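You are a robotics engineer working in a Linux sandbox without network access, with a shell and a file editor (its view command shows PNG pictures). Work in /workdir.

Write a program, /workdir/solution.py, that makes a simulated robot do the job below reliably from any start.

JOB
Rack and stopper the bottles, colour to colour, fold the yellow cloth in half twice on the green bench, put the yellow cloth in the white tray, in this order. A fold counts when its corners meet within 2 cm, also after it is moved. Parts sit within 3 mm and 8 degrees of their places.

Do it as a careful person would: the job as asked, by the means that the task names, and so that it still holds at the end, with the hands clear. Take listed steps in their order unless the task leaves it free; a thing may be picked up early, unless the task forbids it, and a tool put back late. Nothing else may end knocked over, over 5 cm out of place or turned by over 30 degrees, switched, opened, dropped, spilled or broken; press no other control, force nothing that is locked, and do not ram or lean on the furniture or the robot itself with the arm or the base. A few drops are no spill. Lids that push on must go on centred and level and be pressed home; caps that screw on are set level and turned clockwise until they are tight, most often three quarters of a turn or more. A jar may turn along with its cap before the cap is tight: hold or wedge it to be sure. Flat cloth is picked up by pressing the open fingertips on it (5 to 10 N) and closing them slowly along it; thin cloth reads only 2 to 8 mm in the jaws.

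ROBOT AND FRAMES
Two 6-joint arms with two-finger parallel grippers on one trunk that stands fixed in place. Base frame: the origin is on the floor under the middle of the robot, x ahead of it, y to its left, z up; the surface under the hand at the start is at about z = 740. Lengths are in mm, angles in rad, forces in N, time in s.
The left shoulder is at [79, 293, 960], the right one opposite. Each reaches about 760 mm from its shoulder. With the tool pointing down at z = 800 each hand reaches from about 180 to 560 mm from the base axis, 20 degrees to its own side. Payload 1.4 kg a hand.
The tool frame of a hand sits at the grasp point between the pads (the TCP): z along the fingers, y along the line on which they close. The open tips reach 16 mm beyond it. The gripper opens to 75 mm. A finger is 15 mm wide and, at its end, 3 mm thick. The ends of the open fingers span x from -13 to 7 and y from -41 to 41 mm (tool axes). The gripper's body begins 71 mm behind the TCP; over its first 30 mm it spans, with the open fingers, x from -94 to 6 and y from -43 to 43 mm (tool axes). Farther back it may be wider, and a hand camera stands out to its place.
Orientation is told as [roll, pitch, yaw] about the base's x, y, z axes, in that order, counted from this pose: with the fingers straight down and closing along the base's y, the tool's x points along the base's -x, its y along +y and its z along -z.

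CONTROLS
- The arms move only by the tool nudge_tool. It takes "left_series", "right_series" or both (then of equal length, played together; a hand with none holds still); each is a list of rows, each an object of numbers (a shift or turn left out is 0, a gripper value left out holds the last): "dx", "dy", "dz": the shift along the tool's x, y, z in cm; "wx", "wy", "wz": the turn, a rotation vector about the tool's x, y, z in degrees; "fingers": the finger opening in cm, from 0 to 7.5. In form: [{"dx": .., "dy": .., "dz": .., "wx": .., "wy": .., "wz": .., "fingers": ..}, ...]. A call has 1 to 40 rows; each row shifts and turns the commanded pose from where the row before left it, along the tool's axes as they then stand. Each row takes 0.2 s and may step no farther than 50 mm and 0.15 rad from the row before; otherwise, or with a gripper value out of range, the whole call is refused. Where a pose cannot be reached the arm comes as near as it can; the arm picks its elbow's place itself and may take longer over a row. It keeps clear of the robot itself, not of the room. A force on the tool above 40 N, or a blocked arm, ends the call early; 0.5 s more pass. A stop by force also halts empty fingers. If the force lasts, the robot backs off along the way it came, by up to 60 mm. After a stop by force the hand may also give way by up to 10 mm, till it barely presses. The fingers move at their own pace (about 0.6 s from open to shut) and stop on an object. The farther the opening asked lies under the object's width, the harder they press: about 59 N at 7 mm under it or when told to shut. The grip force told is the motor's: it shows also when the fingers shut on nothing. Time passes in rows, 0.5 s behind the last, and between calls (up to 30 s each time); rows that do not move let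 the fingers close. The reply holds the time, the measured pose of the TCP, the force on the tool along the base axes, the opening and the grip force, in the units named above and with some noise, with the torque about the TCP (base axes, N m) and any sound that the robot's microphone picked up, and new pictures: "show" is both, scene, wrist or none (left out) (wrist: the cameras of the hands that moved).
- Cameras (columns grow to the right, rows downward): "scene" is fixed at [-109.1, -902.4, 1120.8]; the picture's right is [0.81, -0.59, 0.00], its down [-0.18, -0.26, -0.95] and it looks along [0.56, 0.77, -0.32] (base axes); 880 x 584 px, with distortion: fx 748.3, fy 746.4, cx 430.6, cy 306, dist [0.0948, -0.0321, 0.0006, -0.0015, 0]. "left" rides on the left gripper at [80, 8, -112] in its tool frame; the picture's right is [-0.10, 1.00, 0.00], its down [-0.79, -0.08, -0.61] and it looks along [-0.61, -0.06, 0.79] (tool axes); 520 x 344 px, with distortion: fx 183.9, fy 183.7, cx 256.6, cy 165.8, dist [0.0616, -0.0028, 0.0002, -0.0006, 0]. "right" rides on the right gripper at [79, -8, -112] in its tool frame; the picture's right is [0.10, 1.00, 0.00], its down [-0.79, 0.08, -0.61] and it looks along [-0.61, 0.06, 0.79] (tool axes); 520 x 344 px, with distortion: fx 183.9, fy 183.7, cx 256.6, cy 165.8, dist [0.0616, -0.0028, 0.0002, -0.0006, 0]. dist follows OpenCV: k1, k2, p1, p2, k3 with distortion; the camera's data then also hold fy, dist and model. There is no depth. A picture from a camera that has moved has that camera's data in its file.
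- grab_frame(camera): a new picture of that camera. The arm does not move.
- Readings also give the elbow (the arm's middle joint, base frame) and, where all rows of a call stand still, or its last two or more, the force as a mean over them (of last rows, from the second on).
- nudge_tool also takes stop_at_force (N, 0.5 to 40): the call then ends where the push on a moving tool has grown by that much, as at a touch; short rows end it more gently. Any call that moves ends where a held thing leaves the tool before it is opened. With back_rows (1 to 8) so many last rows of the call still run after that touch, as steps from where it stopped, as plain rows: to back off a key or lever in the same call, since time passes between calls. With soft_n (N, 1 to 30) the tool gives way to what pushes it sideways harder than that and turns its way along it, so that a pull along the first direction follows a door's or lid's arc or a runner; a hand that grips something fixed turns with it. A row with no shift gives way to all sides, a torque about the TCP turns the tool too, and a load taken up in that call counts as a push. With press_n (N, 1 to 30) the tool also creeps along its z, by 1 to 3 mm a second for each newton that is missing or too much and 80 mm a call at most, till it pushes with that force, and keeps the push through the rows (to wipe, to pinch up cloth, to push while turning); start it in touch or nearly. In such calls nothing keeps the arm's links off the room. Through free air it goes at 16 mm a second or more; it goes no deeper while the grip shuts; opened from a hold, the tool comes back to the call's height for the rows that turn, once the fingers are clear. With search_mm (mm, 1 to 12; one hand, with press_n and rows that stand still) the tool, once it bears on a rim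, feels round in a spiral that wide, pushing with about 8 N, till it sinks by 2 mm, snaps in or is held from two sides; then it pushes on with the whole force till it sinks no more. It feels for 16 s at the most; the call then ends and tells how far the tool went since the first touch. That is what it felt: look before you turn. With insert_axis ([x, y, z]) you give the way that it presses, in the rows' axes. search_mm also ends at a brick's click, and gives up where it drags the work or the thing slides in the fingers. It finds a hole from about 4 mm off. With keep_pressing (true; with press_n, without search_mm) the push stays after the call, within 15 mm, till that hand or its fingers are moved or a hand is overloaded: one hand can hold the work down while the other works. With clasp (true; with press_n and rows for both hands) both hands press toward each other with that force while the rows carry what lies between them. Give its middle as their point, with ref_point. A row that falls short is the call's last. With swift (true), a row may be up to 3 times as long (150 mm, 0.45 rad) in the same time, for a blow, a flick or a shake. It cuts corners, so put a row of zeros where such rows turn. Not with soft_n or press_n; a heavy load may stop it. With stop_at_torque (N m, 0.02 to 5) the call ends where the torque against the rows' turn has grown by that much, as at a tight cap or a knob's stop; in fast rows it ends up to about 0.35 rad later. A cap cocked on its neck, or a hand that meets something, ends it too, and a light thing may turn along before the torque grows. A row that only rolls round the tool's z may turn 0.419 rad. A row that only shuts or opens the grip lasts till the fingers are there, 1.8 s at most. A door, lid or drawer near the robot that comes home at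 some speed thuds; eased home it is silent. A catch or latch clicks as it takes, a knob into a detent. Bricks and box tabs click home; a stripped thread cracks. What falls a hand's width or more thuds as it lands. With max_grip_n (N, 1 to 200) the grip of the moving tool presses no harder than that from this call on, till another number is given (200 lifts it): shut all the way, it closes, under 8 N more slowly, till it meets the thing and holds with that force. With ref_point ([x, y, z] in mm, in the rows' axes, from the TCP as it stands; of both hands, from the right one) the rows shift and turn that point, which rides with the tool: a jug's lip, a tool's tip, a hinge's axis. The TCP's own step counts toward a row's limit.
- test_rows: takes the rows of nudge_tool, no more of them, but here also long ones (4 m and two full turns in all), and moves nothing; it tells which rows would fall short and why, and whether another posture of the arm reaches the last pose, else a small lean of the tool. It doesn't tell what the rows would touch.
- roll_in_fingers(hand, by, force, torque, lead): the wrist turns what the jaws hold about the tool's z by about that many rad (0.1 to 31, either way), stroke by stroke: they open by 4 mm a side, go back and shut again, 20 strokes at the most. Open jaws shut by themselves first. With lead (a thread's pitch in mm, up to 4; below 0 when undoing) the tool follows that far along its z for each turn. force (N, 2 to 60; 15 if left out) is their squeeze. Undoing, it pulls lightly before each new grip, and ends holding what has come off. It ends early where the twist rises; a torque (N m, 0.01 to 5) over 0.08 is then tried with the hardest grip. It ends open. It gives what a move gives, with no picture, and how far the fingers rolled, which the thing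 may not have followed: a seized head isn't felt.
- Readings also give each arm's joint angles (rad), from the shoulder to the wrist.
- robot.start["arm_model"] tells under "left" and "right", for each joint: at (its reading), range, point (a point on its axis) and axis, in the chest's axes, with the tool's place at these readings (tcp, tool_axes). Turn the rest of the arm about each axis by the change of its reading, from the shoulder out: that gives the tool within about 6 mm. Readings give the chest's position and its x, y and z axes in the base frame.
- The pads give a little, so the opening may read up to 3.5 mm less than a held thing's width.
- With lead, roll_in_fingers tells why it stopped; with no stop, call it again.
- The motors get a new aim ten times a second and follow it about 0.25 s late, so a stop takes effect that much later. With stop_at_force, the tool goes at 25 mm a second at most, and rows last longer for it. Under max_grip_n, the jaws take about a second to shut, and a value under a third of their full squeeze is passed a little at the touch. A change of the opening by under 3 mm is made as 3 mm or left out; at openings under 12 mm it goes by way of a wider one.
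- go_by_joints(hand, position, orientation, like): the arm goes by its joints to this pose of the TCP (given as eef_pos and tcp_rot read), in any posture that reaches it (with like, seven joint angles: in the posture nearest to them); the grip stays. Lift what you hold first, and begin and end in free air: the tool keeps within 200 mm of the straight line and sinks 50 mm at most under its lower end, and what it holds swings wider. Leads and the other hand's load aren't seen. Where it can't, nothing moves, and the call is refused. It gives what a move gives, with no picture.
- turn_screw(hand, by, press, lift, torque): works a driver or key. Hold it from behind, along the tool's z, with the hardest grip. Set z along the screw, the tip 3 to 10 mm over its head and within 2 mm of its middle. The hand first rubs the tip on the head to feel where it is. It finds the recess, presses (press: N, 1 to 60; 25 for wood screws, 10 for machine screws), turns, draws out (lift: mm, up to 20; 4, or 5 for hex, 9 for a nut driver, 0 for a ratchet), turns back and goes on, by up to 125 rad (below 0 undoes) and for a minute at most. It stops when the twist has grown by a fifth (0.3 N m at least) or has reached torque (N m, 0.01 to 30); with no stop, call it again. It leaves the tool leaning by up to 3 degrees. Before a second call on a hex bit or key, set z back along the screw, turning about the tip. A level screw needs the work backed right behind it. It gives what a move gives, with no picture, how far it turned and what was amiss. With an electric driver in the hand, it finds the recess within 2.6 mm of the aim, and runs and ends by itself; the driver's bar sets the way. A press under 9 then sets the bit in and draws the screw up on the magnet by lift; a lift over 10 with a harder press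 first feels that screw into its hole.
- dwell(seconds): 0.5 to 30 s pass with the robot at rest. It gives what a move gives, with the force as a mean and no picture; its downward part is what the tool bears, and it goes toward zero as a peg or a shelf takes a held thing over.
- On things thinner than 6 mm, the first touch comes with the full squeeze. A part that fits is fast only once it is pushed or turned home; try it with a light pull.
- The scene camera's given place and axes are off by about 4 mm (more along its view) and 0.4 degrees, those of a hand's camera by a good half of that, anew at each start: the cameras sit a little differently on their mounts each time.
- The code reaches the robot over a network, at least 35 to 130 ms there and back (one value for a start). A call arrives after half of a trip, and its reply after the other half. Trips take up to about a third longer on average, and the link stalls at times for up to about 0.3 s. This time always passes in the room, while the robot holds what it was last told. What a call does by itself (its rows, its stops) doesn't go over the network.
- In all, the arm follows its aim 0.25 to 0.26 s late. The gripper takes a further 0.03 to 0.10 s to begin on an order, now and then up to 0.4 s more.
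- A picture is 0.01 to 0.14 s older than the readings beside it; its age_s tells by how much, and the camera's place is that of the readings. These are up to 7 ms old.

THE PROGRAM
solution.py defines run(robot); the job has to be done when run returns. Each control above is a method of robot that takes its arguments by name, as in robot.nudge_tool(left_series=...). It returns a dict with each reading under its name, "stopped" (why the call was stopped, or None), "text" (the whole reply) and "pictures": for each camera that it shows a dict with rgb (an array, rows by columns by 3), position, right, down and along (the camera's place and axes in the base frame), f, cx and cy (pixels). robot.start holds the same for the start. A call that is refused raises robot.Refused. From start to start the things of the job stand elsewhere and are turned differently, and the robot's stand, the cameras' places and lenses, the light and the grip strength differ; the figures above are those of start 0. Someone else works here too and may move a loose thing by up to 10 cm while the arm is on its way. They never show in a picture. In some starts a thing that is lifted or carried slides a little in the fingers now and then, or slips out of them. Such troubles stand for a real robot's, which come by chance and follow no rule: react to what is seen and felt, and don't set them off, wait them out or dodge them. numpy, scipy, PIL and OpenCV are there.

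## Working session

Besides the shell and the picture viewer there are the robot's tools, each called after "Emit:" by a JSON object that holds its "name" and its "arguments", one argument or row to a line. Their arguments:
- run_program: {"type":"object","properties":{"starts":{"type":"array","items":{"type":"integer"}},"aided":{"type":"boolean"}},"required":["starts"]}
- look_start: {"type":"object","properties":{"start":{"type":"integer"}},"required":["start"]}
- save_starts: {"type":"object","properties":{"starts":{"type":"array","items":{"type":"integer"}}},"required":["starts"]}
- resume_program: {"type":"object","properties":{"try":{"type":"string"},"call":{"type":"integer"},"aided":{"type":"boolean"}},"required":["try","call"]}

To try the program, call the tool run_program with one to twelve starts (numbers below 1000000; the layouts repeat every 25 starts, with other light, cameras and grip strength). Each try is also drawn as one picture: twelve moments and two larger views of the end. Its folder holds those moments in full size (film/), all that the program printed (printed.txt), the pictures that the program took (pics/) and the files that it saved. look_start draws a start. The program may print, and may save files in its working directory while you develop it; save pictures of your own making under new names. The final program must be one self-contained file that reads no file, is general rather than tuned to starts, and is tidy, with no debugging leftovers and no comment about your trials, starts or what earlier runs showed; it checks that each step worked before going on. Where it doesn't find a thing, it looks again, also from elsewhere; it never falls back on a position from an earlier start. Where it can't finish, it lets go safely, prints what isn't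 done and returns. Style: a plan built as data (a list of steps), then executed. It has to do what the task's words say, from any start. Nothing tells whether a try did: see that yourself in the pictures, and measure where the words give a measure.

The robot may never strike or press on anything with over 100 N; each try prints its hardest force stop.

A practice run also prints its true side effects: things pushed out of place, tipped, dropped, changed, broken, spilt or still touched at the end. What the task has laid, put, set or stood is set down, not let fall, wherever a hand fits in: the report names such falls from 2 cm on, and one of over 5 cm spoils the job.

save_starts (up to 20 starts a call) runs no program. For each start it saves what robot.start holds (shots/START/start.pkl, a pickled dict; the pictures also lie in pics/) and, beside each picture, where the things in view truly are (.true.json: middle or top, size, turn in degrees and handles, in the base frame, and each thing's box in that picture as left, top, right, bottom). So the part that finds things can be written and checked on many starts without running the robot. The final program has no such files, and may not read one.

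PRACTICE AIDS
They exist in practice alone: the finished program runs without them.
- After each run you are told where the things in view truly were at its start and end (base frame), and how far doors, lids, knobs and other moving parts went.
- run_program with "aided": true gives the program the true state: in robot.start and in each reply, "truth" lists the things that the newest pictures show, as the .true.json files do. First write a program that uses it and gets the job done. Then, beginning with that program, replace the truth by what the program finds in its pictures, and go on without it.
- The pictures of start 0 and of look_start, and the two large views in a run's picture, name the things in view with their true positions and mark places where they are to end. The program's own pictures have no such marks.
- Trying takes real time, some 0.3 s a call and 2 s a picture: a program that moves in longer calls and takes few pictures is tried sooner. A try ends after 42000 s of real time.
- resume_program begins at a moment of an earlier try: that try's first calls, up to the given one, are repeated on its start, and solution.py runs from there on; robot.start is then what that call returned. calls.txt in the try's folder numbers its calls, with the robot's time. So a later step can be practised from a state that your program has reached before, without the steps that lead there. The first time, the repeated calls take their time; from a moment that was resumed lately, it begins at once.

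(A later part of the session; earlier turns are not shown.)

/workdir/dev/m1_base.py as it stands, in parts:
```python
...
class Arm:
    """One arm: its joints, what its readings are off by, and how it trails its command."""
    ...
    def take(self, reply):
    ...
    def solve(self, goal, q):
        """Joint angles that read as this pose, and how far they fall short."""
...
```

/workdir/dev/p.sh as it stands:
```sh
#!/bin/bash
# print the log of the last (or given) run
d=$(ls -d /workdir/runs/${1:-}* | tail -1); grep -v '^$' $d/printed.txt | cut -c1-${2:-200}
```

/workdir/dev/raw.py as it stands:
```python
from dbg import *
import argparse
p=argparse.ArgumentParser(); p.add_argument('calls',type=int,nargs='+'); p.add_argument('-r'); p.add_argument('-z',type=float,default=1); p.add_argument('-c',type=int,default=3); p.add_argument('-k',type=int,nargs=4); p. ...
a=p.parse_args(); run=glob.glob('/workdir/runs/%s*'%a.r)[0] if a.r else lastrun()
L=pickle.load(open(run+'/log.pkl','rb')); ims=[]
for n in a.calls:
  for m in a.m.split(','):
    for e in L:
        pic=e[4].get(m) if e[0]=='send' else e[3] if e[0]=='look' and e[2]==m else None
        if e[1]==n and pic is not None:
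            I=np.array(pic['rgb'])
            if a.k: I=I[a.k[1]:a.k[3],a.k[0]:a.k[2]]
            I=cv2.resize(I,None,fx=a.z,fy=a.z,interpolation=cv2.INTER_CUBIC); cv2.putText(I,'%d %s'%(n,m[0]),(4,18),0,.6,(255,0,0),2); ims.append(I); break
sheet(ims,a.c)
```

```bash
cd /workdir; dev/p.sh 005 210 | sed -n 1,120p
```

```text
#1 3s move_both<park:826 L[308.  315.5 935.4] t14 w75.0 F[-1.  1. -1.] R[ 308.4 -315.7  939.7] t15 w75.0 F[3. 1. 2.] 
#2 5s move<survey:882 L[399.7 259.7 925.5] t22 w75.0 F[-2.  2. -1.] 
#3 6s look<survey:883 L[399.7 259.6 925.4] t22 w75.0 F[-2.  2.  0.] 
   seen XXXX.XXXX. corr [ 3.   2.6 -4. ] [-0.4  5.7 -0.2] 
#4 9s move<survey:882 L[461.1 199.8 925.5] t23 w75.0 F[-2.  1.  0.] 
#5 10s look<survey:883 L[460.9 198.9 925.5] t23 w75.0 F[-3.  1. -1.] 
   seen ..XXXXXXX. corr [-1.5  1.8  1.7] [ 0.1 -0.1 -1.1] 
#6 12s move<survey:882 L[460.6 340.7 927. ] t22 w75.0 F[ 3. -0.  1.] 
#7 13s look<survey:883 L[460.5 341.  926.8] t22 w75.0 F[-1.  0.  1.] 
   seen XXXXXXXXX. corr [-1.5 -0.8 -1.9] [0.1 0.1 0.1] 
===== red bottle [622.8 287.8 744.    0. ] [447.  432.2 740.1   0. ]
#8 16s move<pick:938 L[600.1 267.8 877.8] t20 w66.0 F[-10.   1.  -3.] 
#9 17s look<pick:939 L[601.3 267.7 879.3] t20 w66.0 F[-9.  1. -3.] 
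   seen XX.XXXXXX. corr [-3.6  1.1 -2.5] [-0.1  0.   0.3] 
#10 18s move<pick:944 L[620.4 286.4 833.2] t20 w66.0 F[-12.   0.  -2.] 
#11 19s look<pick:945 L[622.  286.5 835.7] t20 w66.0 F[-2. -0. -0.] 
   seen ...XXXXXX. corr [-3.7 -1.  -1.9] [0.1 0.2 0.2] 
#12 22s move<pick:950 L[620.4 287.  780. ] t20 w66.0 F[ 1. -0.  1.] 
#13 22s look<pick:951 L[620.3 287.  780. ] t20 w66.0 F[ 1. -1.  1.] 
   seen ...X..XXX. corr [ 1.4 -0.2  1.6] [-0.  -0.1 -0.3] 
#14 25s grip<pick:953 L[621.  287.  778.8] t20 w43.9 F[-5. -0.  1.] 
#15 26s look<pick:959 L[621.  287.  778.8] t20 w43.9 F[-4.  0.  1.] foot[623.7 289.7 744.1] 
   seen ....XXXXX. corr [-0.  -0.1 -0.2] [-0.  -0.  -0.1] load True [ 7.9 -0.3 33.9] ax [ 0. -0.]
#16 28s move<seat:1003 L[622.9 286.9 802.7] t20 w43.9 F[-2.  0. -1.] foot[626.  289.6 768.1] 
#17 29s move<seat:1004 L[617.1 285.1 826.6] t19 w43.9 F[-2.  0.  0.] foot[619.3 287.9 792. ] 
#18 33s move<seat:1006 L[442.8 430.5 830. ] t18 w43.9 F[ 4.  1. -1.] foot[445.7 431.7 795.4] 
#19 34s look<line_up:985<seat:1008 L[442.8 430.5 829.9] t18 w43.9 F[ 4.  2. -1.] foot[445.7 431.7 795.3] 
   seen XXX.XXXX.. corr [ 0.1 -1.9  0.3] [ 0.2 -0.1  0.1] load True [ 8.2 -0.3 34. ] ax [ 1.  -0.1]
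#20 35s move<line_up:993<seat:1008 L[442.6 431.8 830.4] t19 w43.9 F[ 3.  0. -2.] foot[445.6 433.  795.7] 
#21 36s settle<line_up:994<seat:1008 L[449.7 431.8 836.7] t20 w43.9 F[ 0.  0. -2.] foot[453.6 433.2 802. ] 
#22 37s settle<line_up:994<seat:1008 L[445.6 433.  833.6] t20 w43.9 F[0. 1. 0.] foot[449.  434.4 798.8] 
#23 38s look<line_up:985<seat:1008 L[445.1 433.  833.3] t20 w43.9 F[0. 0. 1.] foot[448.4 434.4 798.5] 
   seen XXX..XXX.. corr [ 0.6 -0.6  1.6] [-0.1 -0.1  0.2] load True [ 8.3 -0.3 34. ] ax [-0.1 -0.1]
#24 39s look<line_up:985<seat:1010 L[445.7 432.6 834.8] t20 w43.9 F[-0.  0.  1.] foot[449.  433.9 800. ] 
   seen XXX..XXX.. corr [-0.1 -0.   0. ] [ 0. -0.  0.] load True [ 8.4 -0.3 33.9] ax [-0.  -0.1]
#25 41s move<line_up:993<seat:1010 L[444.2 432.4 804.9] t19 w43.9 F[0. 0. 1.] foot[447.3 433.6 770.1] 
#26 42s settle<line_up:994<seat:1010 L[445.3 430.1 806. ] t19 w43.9 F[ 2.  1. -2.] foot[448.4 431.2 771.3] 
#27 43s settle<line_up:994<seat:1010 L[443.7 432.1 804.7] t20 w43.9 F[ 2.  1. -2.] foot[446.9 433.5 769.9] 
#28 44s settle<line_up:994<seat:1010 L[446.3 430.4 806.9] t20 w43.9 F[-2. -1. -2.] foot[449.6 431.4 772.2] 
#29 45s settle<line_up:994<seat:1010 L[444.8 432.5 806.9] t20 w43.9 F[ 3.  1. -1.] foot[448.  433.7 772.2] 
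#30 46s settle<line_up:994<seat:1010 L[442.9 430.2 803.9] t19 w43.9 F[-2. -1.  1.] foot[445.9 431.3 769.1] 
#31 47s settle<line_up:994<seat:1010 L[445.3 432.5 807. ] t20 w43.9 F[-0. -0. -2.] foot[448.7 433.7 772.2] 
#32 47s look<line_up:985<seat:1010 L[445.4 432.5 807.1] t20 w43.9 F[ 0. -1. -3.] foot[448.8 433.7 772.3] 
   seen XXX...XX.. corr [ 0.9  0.1 -1. ] [ 0.   0.2 -0. ] load True [ 8.3 -0.2 33.9] ax [-0.1 -0.1]
#33 48s settle<line_up:994<seat:1010 L[447.1 430.6 805.9] t20 w43.9 F[ 0.  2. -2.] foot[450.5 431.9 771.2] 
#34 50s settle<line_up:994<seat:1010 L[445.5 432.2 806.1] t19 w43.9 F[-2. -1. -2.] foot[448.7 433.4 771.4] 
#35 50s settle<line_up:994<seat:1010 L[447.9 431.3 805.7] t20 w43.9 F[-6. -0.  0.] foot[451.3 432.7 771. ] 
#36 51s settle<line_up:994<seat:1010 L[446.1 431.9 805.9] t20 w43.9 F[ 2.  1. -1.] foot[449.4 433.3 771.2] 
#37 52s look<line_up:985<seat:1010 L[446.  431.9 805.9] t19 w43.9 F[ 2.  2. -1.] foot[449.2 433.3 771.2] 
   seen XXX...XX.. corr [0.  0.7 0.2] [-0.  -0.   0.1] load True [ 8.2 -0.2 33.8] ax [ 0.1 -0.1]
#38 53s settle<line_up:994<seat:1010 L[445.5 430.1 805.1] t20 w43.9 F[ 3.  2. -1.] foot[448.9 431.3 770.5] 
#39 54s settle<line_up:994<seat:1010 L[446.8 433.2 806. ] t20 w43.9 F[-1.  0. -2.] foot[450.4 434.5 771.5] 
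#40 55s settle<line_up:994<seat:1010 L[445.3 431.3 805. ] t20 w43.9 F[-1. -0. -2.] foot[448.6 432.7 770.5] 
#41 56s settle<line_up:994<seat:1010 L[448.4 431.8 808.1] t20 w43.9 F[ 1.  0. -2.] foot[451.9 433.1 773.5] 
#42 57s settle<line_up:994<seat:1010 L[444.8 431.6 805.7] t19 w43.9 F[-1. -0.  2.] foot[448.  432.8 771.1] 
#43 58s settle<line_up:994<seat:1010 L[450.4 431.5 807.7] t20 w43.9 F[-4. -1.  1.] foot[454.1 432.9 773.1] 
#44 59s look<line_up:985<seat:1010 L[450.4 431.5 807.8] t20 w43.9 F[-3. -1.  0.] foot[454.1 432.9 773.2] 
   seen XXX...XX.. corr [-0.1  1.5  0.7] [-0.  -0.   0.1] load True [ 8.2 -0.3 33.8] ax [-0.5 -0.1]
#45 60s move<line_up:993<seat:1010 L[446.3 431.4 803.9] t20 w43.9 F[ 2.  2. -1.] foot[449.9 432.6 769.3] 
#46 61s settle<line_up:994<seat:1010 L[448.5 431.1 807. ] t20 w43.9 F[ 0. -1. -2.] foot[452.  432.3 772.5] 
#47 62s settle<line_up:994<seat:1010 L[446.4 432.6 806.2] t20 w43.9 F[ 6.  2. -1.] foot[449.8 433.8 771.6] 
#48 63s settle<line_up:994<seat:1010 L[444.8 430.2 805.6] t19 w43.9 F[ 2.  0. -2.] foot[447.9 431.3 771. ] 
#49 64s settle<line_up:994<seat:1010 L[450.1 434.1 807.4] t20 w43.9 F[-5. -3. -0.] foot[453.8 435.6 772.8] 
#50 65s settle<line_up:994<seat:1010 L[444.6 429.6 804.8] t19 w43.9 F[-2. -1. -2.] foot[447.7 430.6 770.2] 
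#51 66s settle<line_up:994<seat:1010 L[450.1 434.4 807.6] t20 w43.9 F[-2. -2. -0.] foot[453.8 435.8 773.1] 
#52 68s move<seat:1011 L[453.1 435.8 800.2] t21 w43.9 F[-0.  0.  8.] foot[457.3 437.4 765.7] 
#53 69s look<seat:1014 L[453.1 435.9 800.2] t21 w43.9 F[0. 0. 7.] foot[457.3 437.5 765.7] 
   seen XXX...XX.. corr [-0.5 -2.5  1.4] [-0.1 -0.1 -0.2] load True [ 8.1 -0.2 33.7] ax [-1.5 -0.5]
#54 70s move<seat:1015 L[456.  435.3 811. ] t21 w43.9 F[ 0. -1. -2.] foot[460.5 437.  776.7] 
#55 71s look<line_up:985<seat:1010 L[456.1 435.3 811. ] t21 w43.9 F[ 0. -1. -2.] foot[460.6 437.  776.7] 
   seen XXX..XXX.. corr [-1.7  0.  -2.1] [0.1 0.1 0.2] load True [ 8.2 -0.2 33.7] ax [-1.8 -0.9]
#56 72s move<line_up:993<seat:1010 L[444.4 431.8 807. ] t20 w43.9 F[ 2.  0. -0.] foot[447.7 433.1 772.5] 
#57 73s settle<line_up:994<seat:1010 L[444.6 431.7 805.2] t20 w43.9 F[-1. -0.  0.] foot[448.  432.9 770.7] 
#58 74s settle<line_up:994<seat:1010 L[444.5 432.3 806.1] t20 w43.9 F[ 1. -0. -2.] foot[447.9 433.7 771.6] 
#59 75s settle<line_up:994<seat:1010 L[444.7 430.8 806.5] t20 w43.9 F[ 2.  1. -1.] foot[448.1 432.1 771.9] 
#60 76s settle<line_up:994<seat:1010 L[442.3 431.7 805.1] t19 w43.9 F[-1. -1.  0.] foot[445.5 432.9 770.5] 
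#61 77s settle<line_up:994<seat:1010 L[447.6 432.3 806.7] t20 w43.9 F[-3. -2. -0.] foot[451.2 433.7 772.2] 
#62 78s settle<line_up:994<seat:1010 L[444.8 433.4 806.5] t20 w43.9 F[ 7.  1. -2.] foot[448.1 434.9 771.9] 
#63 79s look<line_up:985<seat:1010 L[443.9 432.9 805.6] t20 w43.9 F[ 4.  1. -1.] foot[447.2 434.3 771.1] 
   seen XXX...XX.. corr [ 0.1  0.3 -0.1] [ 0. -0. -0.] load True [ 8.2  0.  33.7] ax [ 0.  -0.2]
#64 80s settle<line_up:994<seat:1010 L[444.3 430.1 805.4] t19 w43.9 F[ 2.  0. -2.] foot[447.5 431.4 770.9] 
#65 81s settle<line_up:994<seat:1010 L[443.4 432.5 805.5] t19 w43.9 F[ 2.  1. -2.] foot[446.6 434.  771. ] 
#66 82s settle<line_up:994<seat:1010 L[444.4 430.5 806.8] t20 w43.9 F[ 4.  2. -2.] foot[447.7 431.7 772.2] 
#67 83s settle<line_up:994<seat:1010 L[443.  432.  803.5] t20 w43.9 F[ 0.  1. -0.] foot[446.3 433.5 769. ] 
#68 84s settle<line_up:994<seat:1010 L[444.5 430.7 806. ] t20 w43.9 F[-1.  0. -2.] foot[447.8 432.1 771.5] 
#69 85s settle<line_up:994<seat:1010 L[444.1 432.2 806.2] t20 w43.9 F[ 2.  1. -2.] foot[447.3 433.6 771.7] 
#70 86s look<line_up:985<seat:1010 L[444.1 432.3 806.2] t20 w43.9 F[ 2.  1. -2.] foot[447.4 433.6 771.7] 
   seen XXX...XX.. corr [-0.3  0.4 -0.1] [0.1 0.  0. ] load True [ 8.3 -0.2 33.7] ax [-0.2 -0.1]
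#71 87s settle<line_up:994<seat:1010 L[444.4 431.  806. ] t20 w43.9 F[ 2.  0. -2.] foot[447.7 432.3 771.4] 
#72 88s settle<line_up:994<seat:1010 L[442.9 432.3 806.5] t19 w43.9 F[ 3.  0. -1.] foot[446.1 433.5 771.9] 
#73 89s settle<line_up:994<seat:1010 L[446.7 432.1 806.8] t20 w43.9 F[-2. -0. -0.] foot[450.2 433.4 772.3] 
#74 90s settle<line_up:994<seat:1010 L[443.6 433.3 806.5] t20 w43.9 F[ 3.  1. -1.] foot[446.8 434.6 771.9] 
#75 91s settle<line_up:994<seat:1010 L[443.5 430.5 805.1] t19 w43.9 F[ 0. -1.  1.] foot[446.7 431.8 770.5] 
#76 92s settle<line_up:994<seat:1010 L[444.2 432.1 805.5] t19 w43.9 F[-2. -2.  0.] foot[447.3 433.2 770.9] 
#77 93s look<line_up:985<seat:1010 L[444.2 432.2 805.6] t19 w43.9 F[-3. -1. -0.] foot[447.3 433.3 771. ] 
   seen XXX...XX.. corr [-0.   0.1  1. ] [-0.  -0.1  0. ] load True [ 8.2 -0.3 33.7] ax [-0.1  0.1]
#78 94s settle<line_up:994<seat:1010 L[444.2 431.  806.1] t19 w43.9 F[ 0. -1.  1.] foot[447.5 432.1 771.6] 
#79 95s settle<line_up:994<seat:1010 L[442.8 432.1 805.5] t19 w43.9 F[-1. -1.  1.] foot[446.  433.2 771. ] 
#80 96s settle<line_up:994<seat:1010 L[443.7 430.2 805.6] t19 w43.9 F[-1.  0.  0.] foot[446.9 431.2 771.1] 
#81 97s settle<line_up:994<seat:1010 L[443.1 432.7 805.7] t19 w43.9 F[-2. -1.  0.] foot[446.3 433.9 771.2] 
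#82 98s settle<line_up:994<seat:1010 L[443.9 430.4 805.7] t19 w43.9 F[-1. -1.  1.] foot[447.1 431.3 771.2] 
#83 98s settle<line_up:994<seat:1010 L[443.  432.7 805.5] t19 w43.9 F[-1. -1.  1.] foot[446.3 433.8 771. ] 
#84 100s move<seat:1011 L[443.8 433.4 798.3] t20 w43.9 F[-1. -1.  4.] foot[447.1 434.6 763.8] 
#85 101s look<seat:1014 L[443.7 433.4 798.3] t20 w43.9 F[-2. -2.  5.] foot[447.  434.6 763.8] 
   seen XXX...XX.. corr [-0.7 -0.9  1. ] [-0.1 -0.   0. ] load True [ 7.9 -0.2 33.6] ax [-0.1 -0. ]
#86 103s move<seat:1015 L[446.4 433.7 806.2] t20 w43.9 F[-0. -0. -2.] foot[450.1 435.1 772. ] 
#87 103s look<line_up:985<seat:1010 L[446.5 433.8 806.2] t20 w43.9 F[ 0. -0. -3.] foot[450.2 435.2 772. ] 
   seen XXX...XX.. corr [-1.5  0.4 -2. ] [0.1 0.1 0.1] load True [ 8.  -0.3 33.5] ax [-0.4 -0.3]
#88 105s move<line_up:993<seat:1010 L[442.9 431.9 807.8] t20 w43.9 F[ 4.  1. -2.] foot[446.5 433.1 773.5] 
#89 106s settle<line_up:994<seat:1010 L[441.4 430.9 805.9] t19 w43.9 F[ 1. -0.  1.] foot[444.8 432.  771.6] 
#90 106s settle<line_up:994<seat:1010 L[441.  432.  805.3] t19 w43.9 F[-1. -1.  1.] foot[444.4 433.1 771. ] 
#91 107s look<line_up:985<seat:1010 L[441.  432.  805.3] t19 w43.9 F[-0. -0.  1.] foot[444.4 433.1 771. ] 
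   seen XXX...XX.. corr [0.5 0.4 1.3] [-0.  -0.1 -0.2] load True [ 8.1 -0.1 33.6] ax [-0.1  0. ]
#92 108s settle<line_up:994<seat:1010 L[442.2 430.8 806.5] t19 w43.9 F[0. 1. 0.] foot[445.4 432.1 772.1] 
#93 109s settle<line_up:994<seat:1010 L[439.6 432.9 803.9] t19 w43.9 F[1. 0. 1.] foot[442.7 434.3 769.4] 
#94 110s settle<line_up:994<seat:1010 L[440.9 430.5 805.3] t19 w43.9 F[ 1. -0. -2.] foot[444.1 431.7 770.8] 
#95 111s settle<line_up:994<seat:1010 L[442.7 433.9 807.3] t20 w43.9 F[-1. -1. -3.] foot[446.1 435.3 772.8] 
#96 112s settle<line_up:994<seat:1010 L[442.  432.1 805.9] t19 w43.9 F[-1. -0.  1.] foot[445.2 433.4 771.5] 
#97 113s settle<line_up:994<seat:1010 L[441.8 431.6 805.6] t19 w43.9 F[ 1.  1. -0.] foot[445.  432.9 771.2] 
#98 114s look<line_up:985<seat:1010 L[441.5 431.4 805.6] t19 w43.9 F[ 0. -0.  0.] foot[444.7 432.7 771.2] 
```

```bash
cd /workdir/dev; cat > t_m.py <<'E'
from dbg import *
L=pickle.load(open('/workdir/runs/005_start5/log.pkl','rb'))
a=Arm('left',L[0][2]); last=None; rows=[]
for e in L:
    if e[0]=='send':
        a.take(e[2]); cmd=e[3]['left'][1]; qc=a.solve(cmd,a.q)[0]
        if last is not None and 18<=e[1]<=52:
            print(e[1],'dq',np.degrees(a.q-last[0]),'dc',np.degrees(qc-last[1]),'st',np.degrees(qc-a.q))
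        last=(a.q.copy(),qc)
E
python3 t_m.py
```

```text
18 dq [-22.11 -43.56  76.08 -38.71 -13.61 -44.79] dc [-22.23 -46.01  79.2  -40.5  -13.9  -45.21] st [-0.28 -1.45  0.75 -1.41 -0.47 -0.35]
19 dq [ 0.    0.01  0.01 -0.02 -0.    0.  ] dc [-0. -0.  0. -0. -0. -0.] st [-0.28 -1.46  0.74 -1.39 -0.47 -0.35]
20 dq [-0.64 -0.06  0.05 -0.23 -0.58 -0.64] dc [-0.55 -0.03 -0.32  0.16 -0.53 -0.5 ] st [-0.19 -1.42  0.37 -1.   -0.42 -0.21]
21 dq [ 0.27 -0.46 -0.67 -0.36 -0.17  0.15] dc [ 0.56 -0.25 -1.52 -0.13 -0.04  0.67] st [ 0.1  -1.22 -0.48 -0.77 -0.29  0.31]
22 dq [-0.28  0.25  0.28  0.27  0.24  0.  ] dc [-0.47  1.96  1.36  1.36  0.81 -0.03] st [-0.09  0.49  0.6   0.32  0.29  0.28]
23 dq [-0.02 -0.02  0.09 -0.01  0.04  0.09] dc [-0.  0. -0.  0. -0. -0.] st [-0.07  0.51  0.51  0.33  0.24  0.19]
24 dq [-0.01  0.02  0.   -0.02 -0.01 -0.01] dc [ 0.  0. -0.  0.  0. -0.] st [-0.06  0.49  0.51  0.34  0.25  0.2 ]
25 dq [-0.12  3.41  2.66 -5.74 -0.15 -0.57] dc [-0.18  3.37  2.92 -7.21 -0.78 -0.9 ] st [-0.12  0.46  0.76 -1.12 -0.38 -0.13]
26 dq [ 0.31 -0.17 -0.    0.07 -0.1   0.28] dc [ 0.51 -1.69  0.11 -0.   -0.08  0.6 ] st [ 0.08 -1.06  0.87 -1.2  -0.36  0.19]
27 dq [-0.27 -0.1   0.55 -0.63  0.22 -0.14] dc [-0.47 -0.04  0.11 -0.07  0.83 -0.47] st [-0.12 -1.    0.43 -0.64  0.25 -0.13]
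28 dq [ 0.19 -0.03 -0.54  0.46 -0.45  0.02] dc [ 0.49 -0.16 -1.49  0.98 -0.7   0.03] st [ 0.18 -1.13 -0.51 -0.12  0.   -0.12]
29 dq [-0.28 -0.04  0.04  0.11  0.17 -0.25] dc [-0.54  0.02  1.16  0.03  0.58 -0.15] st [-0.08 -1.07  0.61 -0.2   0.41 -0.01]
30 dq [ 0.23  0.15  0.56 -0.36  0.01 -0.  ] dc [ 0.48  1.65  0.13 -0.65 -0.    0.5 ] st [ 0.18  0.44  0.17 -0.49  0.4   0.49]
31 dq [-0.23 -0.22 -0.41  0.06 -0.08  0.1 ] dc [-0.46 -1.61 -1.35 -0.04  0.04  0.09] st [-0.06 -0.96 -0.77 -0.59  0.52  0.48]
32 dq [ 0.01  0.   -0.03  0.03  0.    0.  ] dc [-0.  0. -0.  0.  0. -0.] st [-0.06 -0.97 -0.74 -0.62  0.51  0.47]
33 dq [ 0.31  0.05 -0.03 -0.01  0.09  0.44] dc [ 0.48  0.01  0.02  0.91 -0.02  0.09] st [ 0.11 -1.01 -0.68  0.3   0.4   0.12]
34 dq [-0.27 -0.01 -0.1   0.39 -0.   -0.25] dc [-0.44 -0.03  0.04  0.08  0.02 -0.42] st [-0.05 -1.03 -0.54 -0.01  0.42 -0.05]
35 dq [ 0.3   0.04  0.15 -0.71  0.16  0.11] dc [ 0.46  1.6  -0.02 -0.91 -0.05  0.02] st [ 0.11  0.53 -0.71 -0.21  0.21 -0.14]
36 dq [-0.17 -0.05 -0.06  0.45  0.   -0.  ] dc [-0.42 -1.69  1.29  0.71 -0.61  0.01] st [-0.14 -1.11  0.64  0.05 -0.41 -0.13]
37 dq [-0.    0.05 -0.12  0.18 -0.   -0.  ] dc [ 0.  0. -0.  0.  0. -0.] st [-0.14 -1.16  0.75 -0.13 -0.4  -0.13]
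38 dq [ 0.14 -0.14  0.53 -0.45 -0.44 -0.08] dc [ 0.56  0.02  0.07 -0.72 -0.13 -0.  ] st [ 0.29 -1.    0.29 -0.4  -0.09 -0.05]
39 dq [-0.3  -0.   -0.21 -0.2   0.09 -0.17] dc [-0.55  0.01 -1.43 -0.    0.65 -0.22] st [ 0.04 -0.99 -0.93 -0.2   0.47 -0.11]
40 dq [ 0.32  0.04  0.16  0.2   0.31 -0.07] dc [ 0.47 -0.03  1.48  0.65  0.03  0.03] st [ 0.19 -1.06  0.39  0.24  0.19 -0.  ]
41 dq [-0.01 -0.11 -0.6   0.32 -0.2   0.2 ] dc [-0.03 -0.02 -1.5   0.02 -0.61  0.53] st [ 0.17 -0.97 -0.51 -0.05 -0.23  0.33]
42 dq [-0.2   0.2   0.21  0.34 -0.07  0.07] dc [-0.39  1.65  1.21  0.33  0.02  0.01] st [-0.02  0.48  0.49 -0.05 -0.13  0.27]
43 dq [ 0.31  0.16 -0.64 -0.32  0.05  0.13] dc [ 0.44  0.1  -1.56 -0.96  0.04 -0.04] st [ 0.11  0.42 -0.43 -0.7  -0.14  0.1 ]
44 dq [-0.   -0.01 -0.01  0.02  0.   -0.  ] dc [ 0.  0.  0. -0. -0.  0.] st [ 0.11  0.43 -0.42 -0.72 -0.14  0.1 ]
45 dq [ 0.03 -0.09  1.36 -1.1   0.01  0.02] dc [ 0.32 -1.12  1.84 -0.48  0.46 -0.04] st [ 0.41 -0.6   0.06 -0.1   0.31  0.04]
46 dq [ 0.21 -0.05 -0.78  0.82  0.06 -0.23] dc [ 0.03 -0.67 -1.2   0.68  0.05 -0.32] st [ 0.23 -1.22 -0.36 -0.24  0.29 -0.05]
47 dq [-0.38  0.    0.17  0.06 -0.11  0.12] dc [-0.53  0.02  0.83  0.61  0.02  0.52] st [ 0.08 -1.2   0.29  0.31  0.43  0.35]
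48 dq [ 0.32 -0.08  0.23  0.26  0.18  0.13] dc [ 0.41  0.02  0.06  0.03  0.04 -0.02] st [ 0.18 -1.1   0.13  0.08  0.28  0.2 ]
49 dq [-0.16  0.13 -0.49 -0.8   0.24 -0.09] dc [-0.42  1.74 -1.37 -1.1  -0.   -0.03] st [-0.09  0.51 -0.75 -0.23  0.04  0.25]
50 dq [ 0.14 -0.07  0.59  0.69 -0.42  0.18] dc [ 0.52 -1.67  1.44  0.94 -0.54  0.19] st [ 0.29 -1.09  0.11  0.02 -0.08  0.27]
51 dq [-0.29  0.13 -0.78 -0.44  0.15 -0.26] dc [-0.55  1.65 -1.39 -1.01  0.61 -0.6 ] st [ 0.03  0.42 -0.5  -0.54  0.38 -0.06]
52 dq [-0.03  1.01  0.59 -2.41  0.04 -0.12] dc [-0.23  2.    1.84 -3.26 -0.02 -0.18] st [-0.18  1.41  0.74 -1.39  0.31 -0.13]
```

```bash
cd /workdir; dev/p.sh 005 170 | grep -v 'settle<' | grep -E -A1 'seat:10(11|14|18|19|20|21|22)|=====' | grep -v '^--' | sed -n 1,130p | cut -c1-150
```

```text
===== red bottle [622.8 287.8 744.    0. ] [447.  432.2 740.1   0. ]
#8 16s move<pick:938 L[600.1 267.8 877.8] t20 w66.0 F[-10.   1.  -3.] 
#52 68s move<seat:1011 L[453.1 435.8 800.2] t21 w43.9 F[-0.  0.  8.] foot[457.3 437.4 765.7] 
#53 69s look<seat:1014 L[453.1 435.9 800.2] t21 w43.9 F[0. 0. 7.] foot[457.3 437.5 765.7] 
   seen XXX...XX.. corr [-0.5 -2.5  1.4] [-0.1 -0.1 -0.2] load True [ 8.1 -0.2 33.7] ax [-1.5 -0.5]
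#84 100s move<seat:1011 L[443.8 433.4 798.3] t20 w43.9 F[-1. -1.  4.] foot[447.1 434.6 763.8] 
#85 101s look<seat:1014 L[443.7 433.4 798.3] t20 w43.9 F[-2. -2.  5.] foot[447.  434.6 763.8] 
   seen XXX...XX.. corr [-0.7 -0.9  1. ] [-0.1 -0.   0. ] load True [ 7.9 -0.2 33.6] ax [-0.1 -0. ]
#106 123s move<seat:1011 L[439.7 431.7 793.3] t20 w43.9 F[ 0. -0.  1.] foot[443.  433.1 759. ] 
#107 125s move<seat:1018 L[439.7 432.3 784. ] t19 w43.9 F[-2. -2. 10.] foot[443.  433.7 749.7] 
#108 126s look<seat:1019 L[439.7 432.3 784. ] t19 w43.9 F[-1. -2.  8.] foot[443.  433.7 749.7] 
   seen XXX...XXX. corr [-1.2 -0.9  2.1] [-0.1 -0.  -0.2] load True [ 8.1 -0.2 33.6] ax [-0.2 -0.2]
#109 127s move<seat:1020 L[438.8 431.4 786.8] t20 w43.9 F[-1. -2.  5.] foot[442.1 432.8 752.5] 
#110 128s grip<seat:1021 L[438.7 431.5 786.8] t19 w60.9 F[-0. -1.  3.] foot[441.9 432.8 752.4] 
#111 130s move<seat:1024 L[441.1 432.2 797.7] t20 w60.9 F[ 3. -1. -4.] 
===== blue bottle [616.2 436.  743.6   0. ] [441.6 359.9 740.3   0. ]
#114 136s move<pick:938 L[594.7 415.7 877.6] t25 w65.8 F[-10.  -1.  -2.] 
#145 175s move<seat:1011 L[434.  359.5 793.4] t25 w43.9 F[ 0. -0.  2.] foot[441.2 360.6 758.7] 
#146 177s move<seat:1018 L[433.9 359.6 782.5] t25 w43.9 F[-2. -1.  8.] foot[441.3 360.8 747.8] 
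#147 178s look<seat:1019 L[433.9 359.6 782.5] t25 w43.9 F[-2. -0.  8.] foot[441.3 360.7 747.8] 
   seen XXXX...... corr [-0.  -0.5  2.4] [-0.  -0.1 -0.2] load True [ 7.7 -0.3 34.6] ax [0.  0.1]
#148 179s move<seat:1020 L[433.9 359.3 785.8] t25 w43.9 F[-0.  0.  5.] foot[441.4 360.5 751.2] 
#149 180s grip<seat:1021 L[433.7 359.5 785.8] t25 w60.9 F[1. 1. 1.] foot[441.2 360.7 751.2] 
#150 182s move<seat:1024 L[435.3 359.  796.1] t25 w60.9 F[ 1. -0. -2.] 
===== black bottle [616.4 361.2 743.9  -0. ] [442.4 287.2 740.1   0. ]
#153 188s move<pick:938 L[585.8 357.1 879.4] t20 w65.8 F[-11.  -1.  -2.] 
#195 237s move<seat:1011 L[438.6 288.2 789.8] t19 w43.9 F[-1.  0.  2.] foot[440.7 288.4 756.5] 
#196 239s move<seat:1018 L[438.6 288.  782.6] t20 w43.9 F[-4.  0. 10.] foot[440.7 288.2 749.3] 
#197 240s look<seat:1019 L[438.7 288.  782.5] t20 w43.9 F[-3.  0. 10.] foot[440.9 288.2 749.3] 
   seen XXXXX..XX. corr [ 0.2 -0.5  2.2] [ 0.1 -0.1 -0.1] load True [ 9.   0.1 32. ] ax [-0.1 -0.3]
#198 241s move<seat:1020 L[439.2 287.4 786.1] t20 w43.9 F[-0. -0.  5.] foot[441.5 287.7 752.9] 
#199 243s grip<seat:1021 L[438.2 287.4 785.3] t20 w60.9 F[-1. -0.  3.] foot[440.5 287.6 752.1] 
#200 244s move<seat:1024 L[440.6 287.5 796.8] t20 w60.9 F[ 0.  0. -2.] 
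===== red stopper [547.2 361.3 743.8   0. ] [441.4 432.4 750.5  -0. ]
#203 249s move<pick:938 L[519.4 357.5 876. ] t5 w41.0 F[-9. -0. -2.] 
#233 286s move<seat:1011 L[444.5 433.9 853.5] t5 w16.0 F[ 1. -0.  5.] foot[441.7 433.  822.9] 
#234 288s move<seat:1018 L[444.9 434.4 849.5] t5 w16.0 F[-0. -0.  8.] foot[442.2 433.6 818.9] 
#235 289s look<seat:1019 L[444.9 434.4 849.5] t5 w16.0 F[0. 0. 8.] foot[442.2 433.6 818.9] 
   seen XXXXXX.X.. corr [-0.2 -0.2  1.4] [-0.1 -0.  -0. ] load True [ 5.7  0.1 30.2] ax [ 0.1 -0.2]
#236 290s move<seat:1020 L[444.8 433.6 851.8] t5 w16.0 F[-7. -2.  3.] foot[442.  432.7 821.2] 
#237 291s grip<seat:1021 L[445.3 434.3 851.4] t5 w33.0 F[-1. -0.  2.] foot[442.7 433.4 820.8] 
#238 293s move<seat:1024 L[446.2 434.2 864.4] t5 w33.0 F[-1. -0. -2.] 
===== blue stopper [548.3 290.1 743.6  -0. ] [440.3 359.9 750.4  -0. ]
#241 297s move<pick:938 L[521.4 289.4 877.2] t5 w40.0 F[-7.  1. -2.] 
#278 341s move<seat:1011 L[433.9 359.4 850.9] t3 w16.0 F[2. 0. 4.] foot[440.8 360.4 821.5] 
#279 343s move<seat:1018 L[434.8 360.3 846.5] t4 w16.0 F[ 1.  0. 10.] foot[441.8 361.4 817.2] 
#280 344s look<seat:1019 L[434.7 360.3 846.5] t4 w16.0 F[1. 1. 9.] foot[441.7 361.4 817.2] 
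   seen XXXXXXX.X. corr [ 0.6 -0.6  1.9] [-0.1 -0.  -0.1] load False SLID [-5.2 -0.2 29.7] ax [-0.4 -0.2]
#281 345s move<seat:1020 L[435.4 358.9 849.9] t4 w16.0 F[4. 1. 4.] foot[442.4 359.8 820.6] 
#282 346s grip<seat:1021 L[435.3 359.6 848.9] t4 w33.0 F[ 1. -0.  2.] foot[442.4 360.6 819.6] 
#283 348s move<seat:1024 L[437.3 360.3 862.2] t4 w33.0 F[ 0.  1. -2.] 
===== black stopper [542.3 432.9 743.8  -0. ] [441.3 287.1 750.1  -0. ]
#286 352s move<pick:938 L[524.8 417.  880.6] t5 w40.0 F[5. 2. 1.] 
#311 387s move<seat:1011 L[437.2 287.5 851.2] t4 w15.8 F[1. 0. 4.] foot[442.2 287.4 822.8] 
#312 389s move<seat:1018 L[437.5 287.5 846.7] t4 w15.8 F[ 2.  0. 10.] foot[442.7 287.3 818.3] 
#313 389s look<seat:1019 L[437.5 287.5 846.7] t4 w15.8 F[ 2. -0.  9.] foot[442.7 287.3 818.3] 
   seen XXXXXXXX.. corr [ 0.5 -0.2  2. ] [ 0.1  0.1 -0.1] load False SLID [-2.9 -0.1 28.7] ax [-0.4 -0.1]
#314 390s move<seat:1020 L[437.5 287.4 849.5] t4 w15.8 F[-2.  0.  2.] foot[442.6 287.3 821.1] 
#315 392s grip<seat:1021 L[438.2 287.6 849.1] t5 w32.8 F[ 1. -1.  2.] foot[443.4 287.6 820.7] 
#316 393s move<seat:1024 L[435.1 288.  857.5] t4 w32.8 F[-1.  1. -2.] 
```

```bash
cd /workdir/dev; python3 raw.py 231 235 239 317 -r 005 -z 3 -c 2 -k 150 80 370 270; python3 - <<'E'
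import pickle
L=pickle.load(open('/workdir/runs/005_start5/log.pkl','rb'))
print([e[1] for e in L if e[0]=='look' and e[1]>200])
E
ls /workdir/shots/*/pics | head -20
```

```text
[201, 204, 206, 208, 211, 215, 216, 224, 229, 232, 235, 239, 242, 244, 246, 254, 258, 259, 267, 271, 277, 280, 284, 287, 289, 291, 299, 303, 304, 310, 313, 317]
/workdir/shots/0/pics:
000_left.json
000_left.png
000_left.true.json
000_right.json
000_right.png
000_right.true.json
000_scene.json
000_scene.png
000_scene.true.json

/workdir/shots/1/pics:
000_left.json
000_left.png
000_left.true.json
000_right.json
000_right.png
000_right.true.json
000_scene.json
000_scene.png
```

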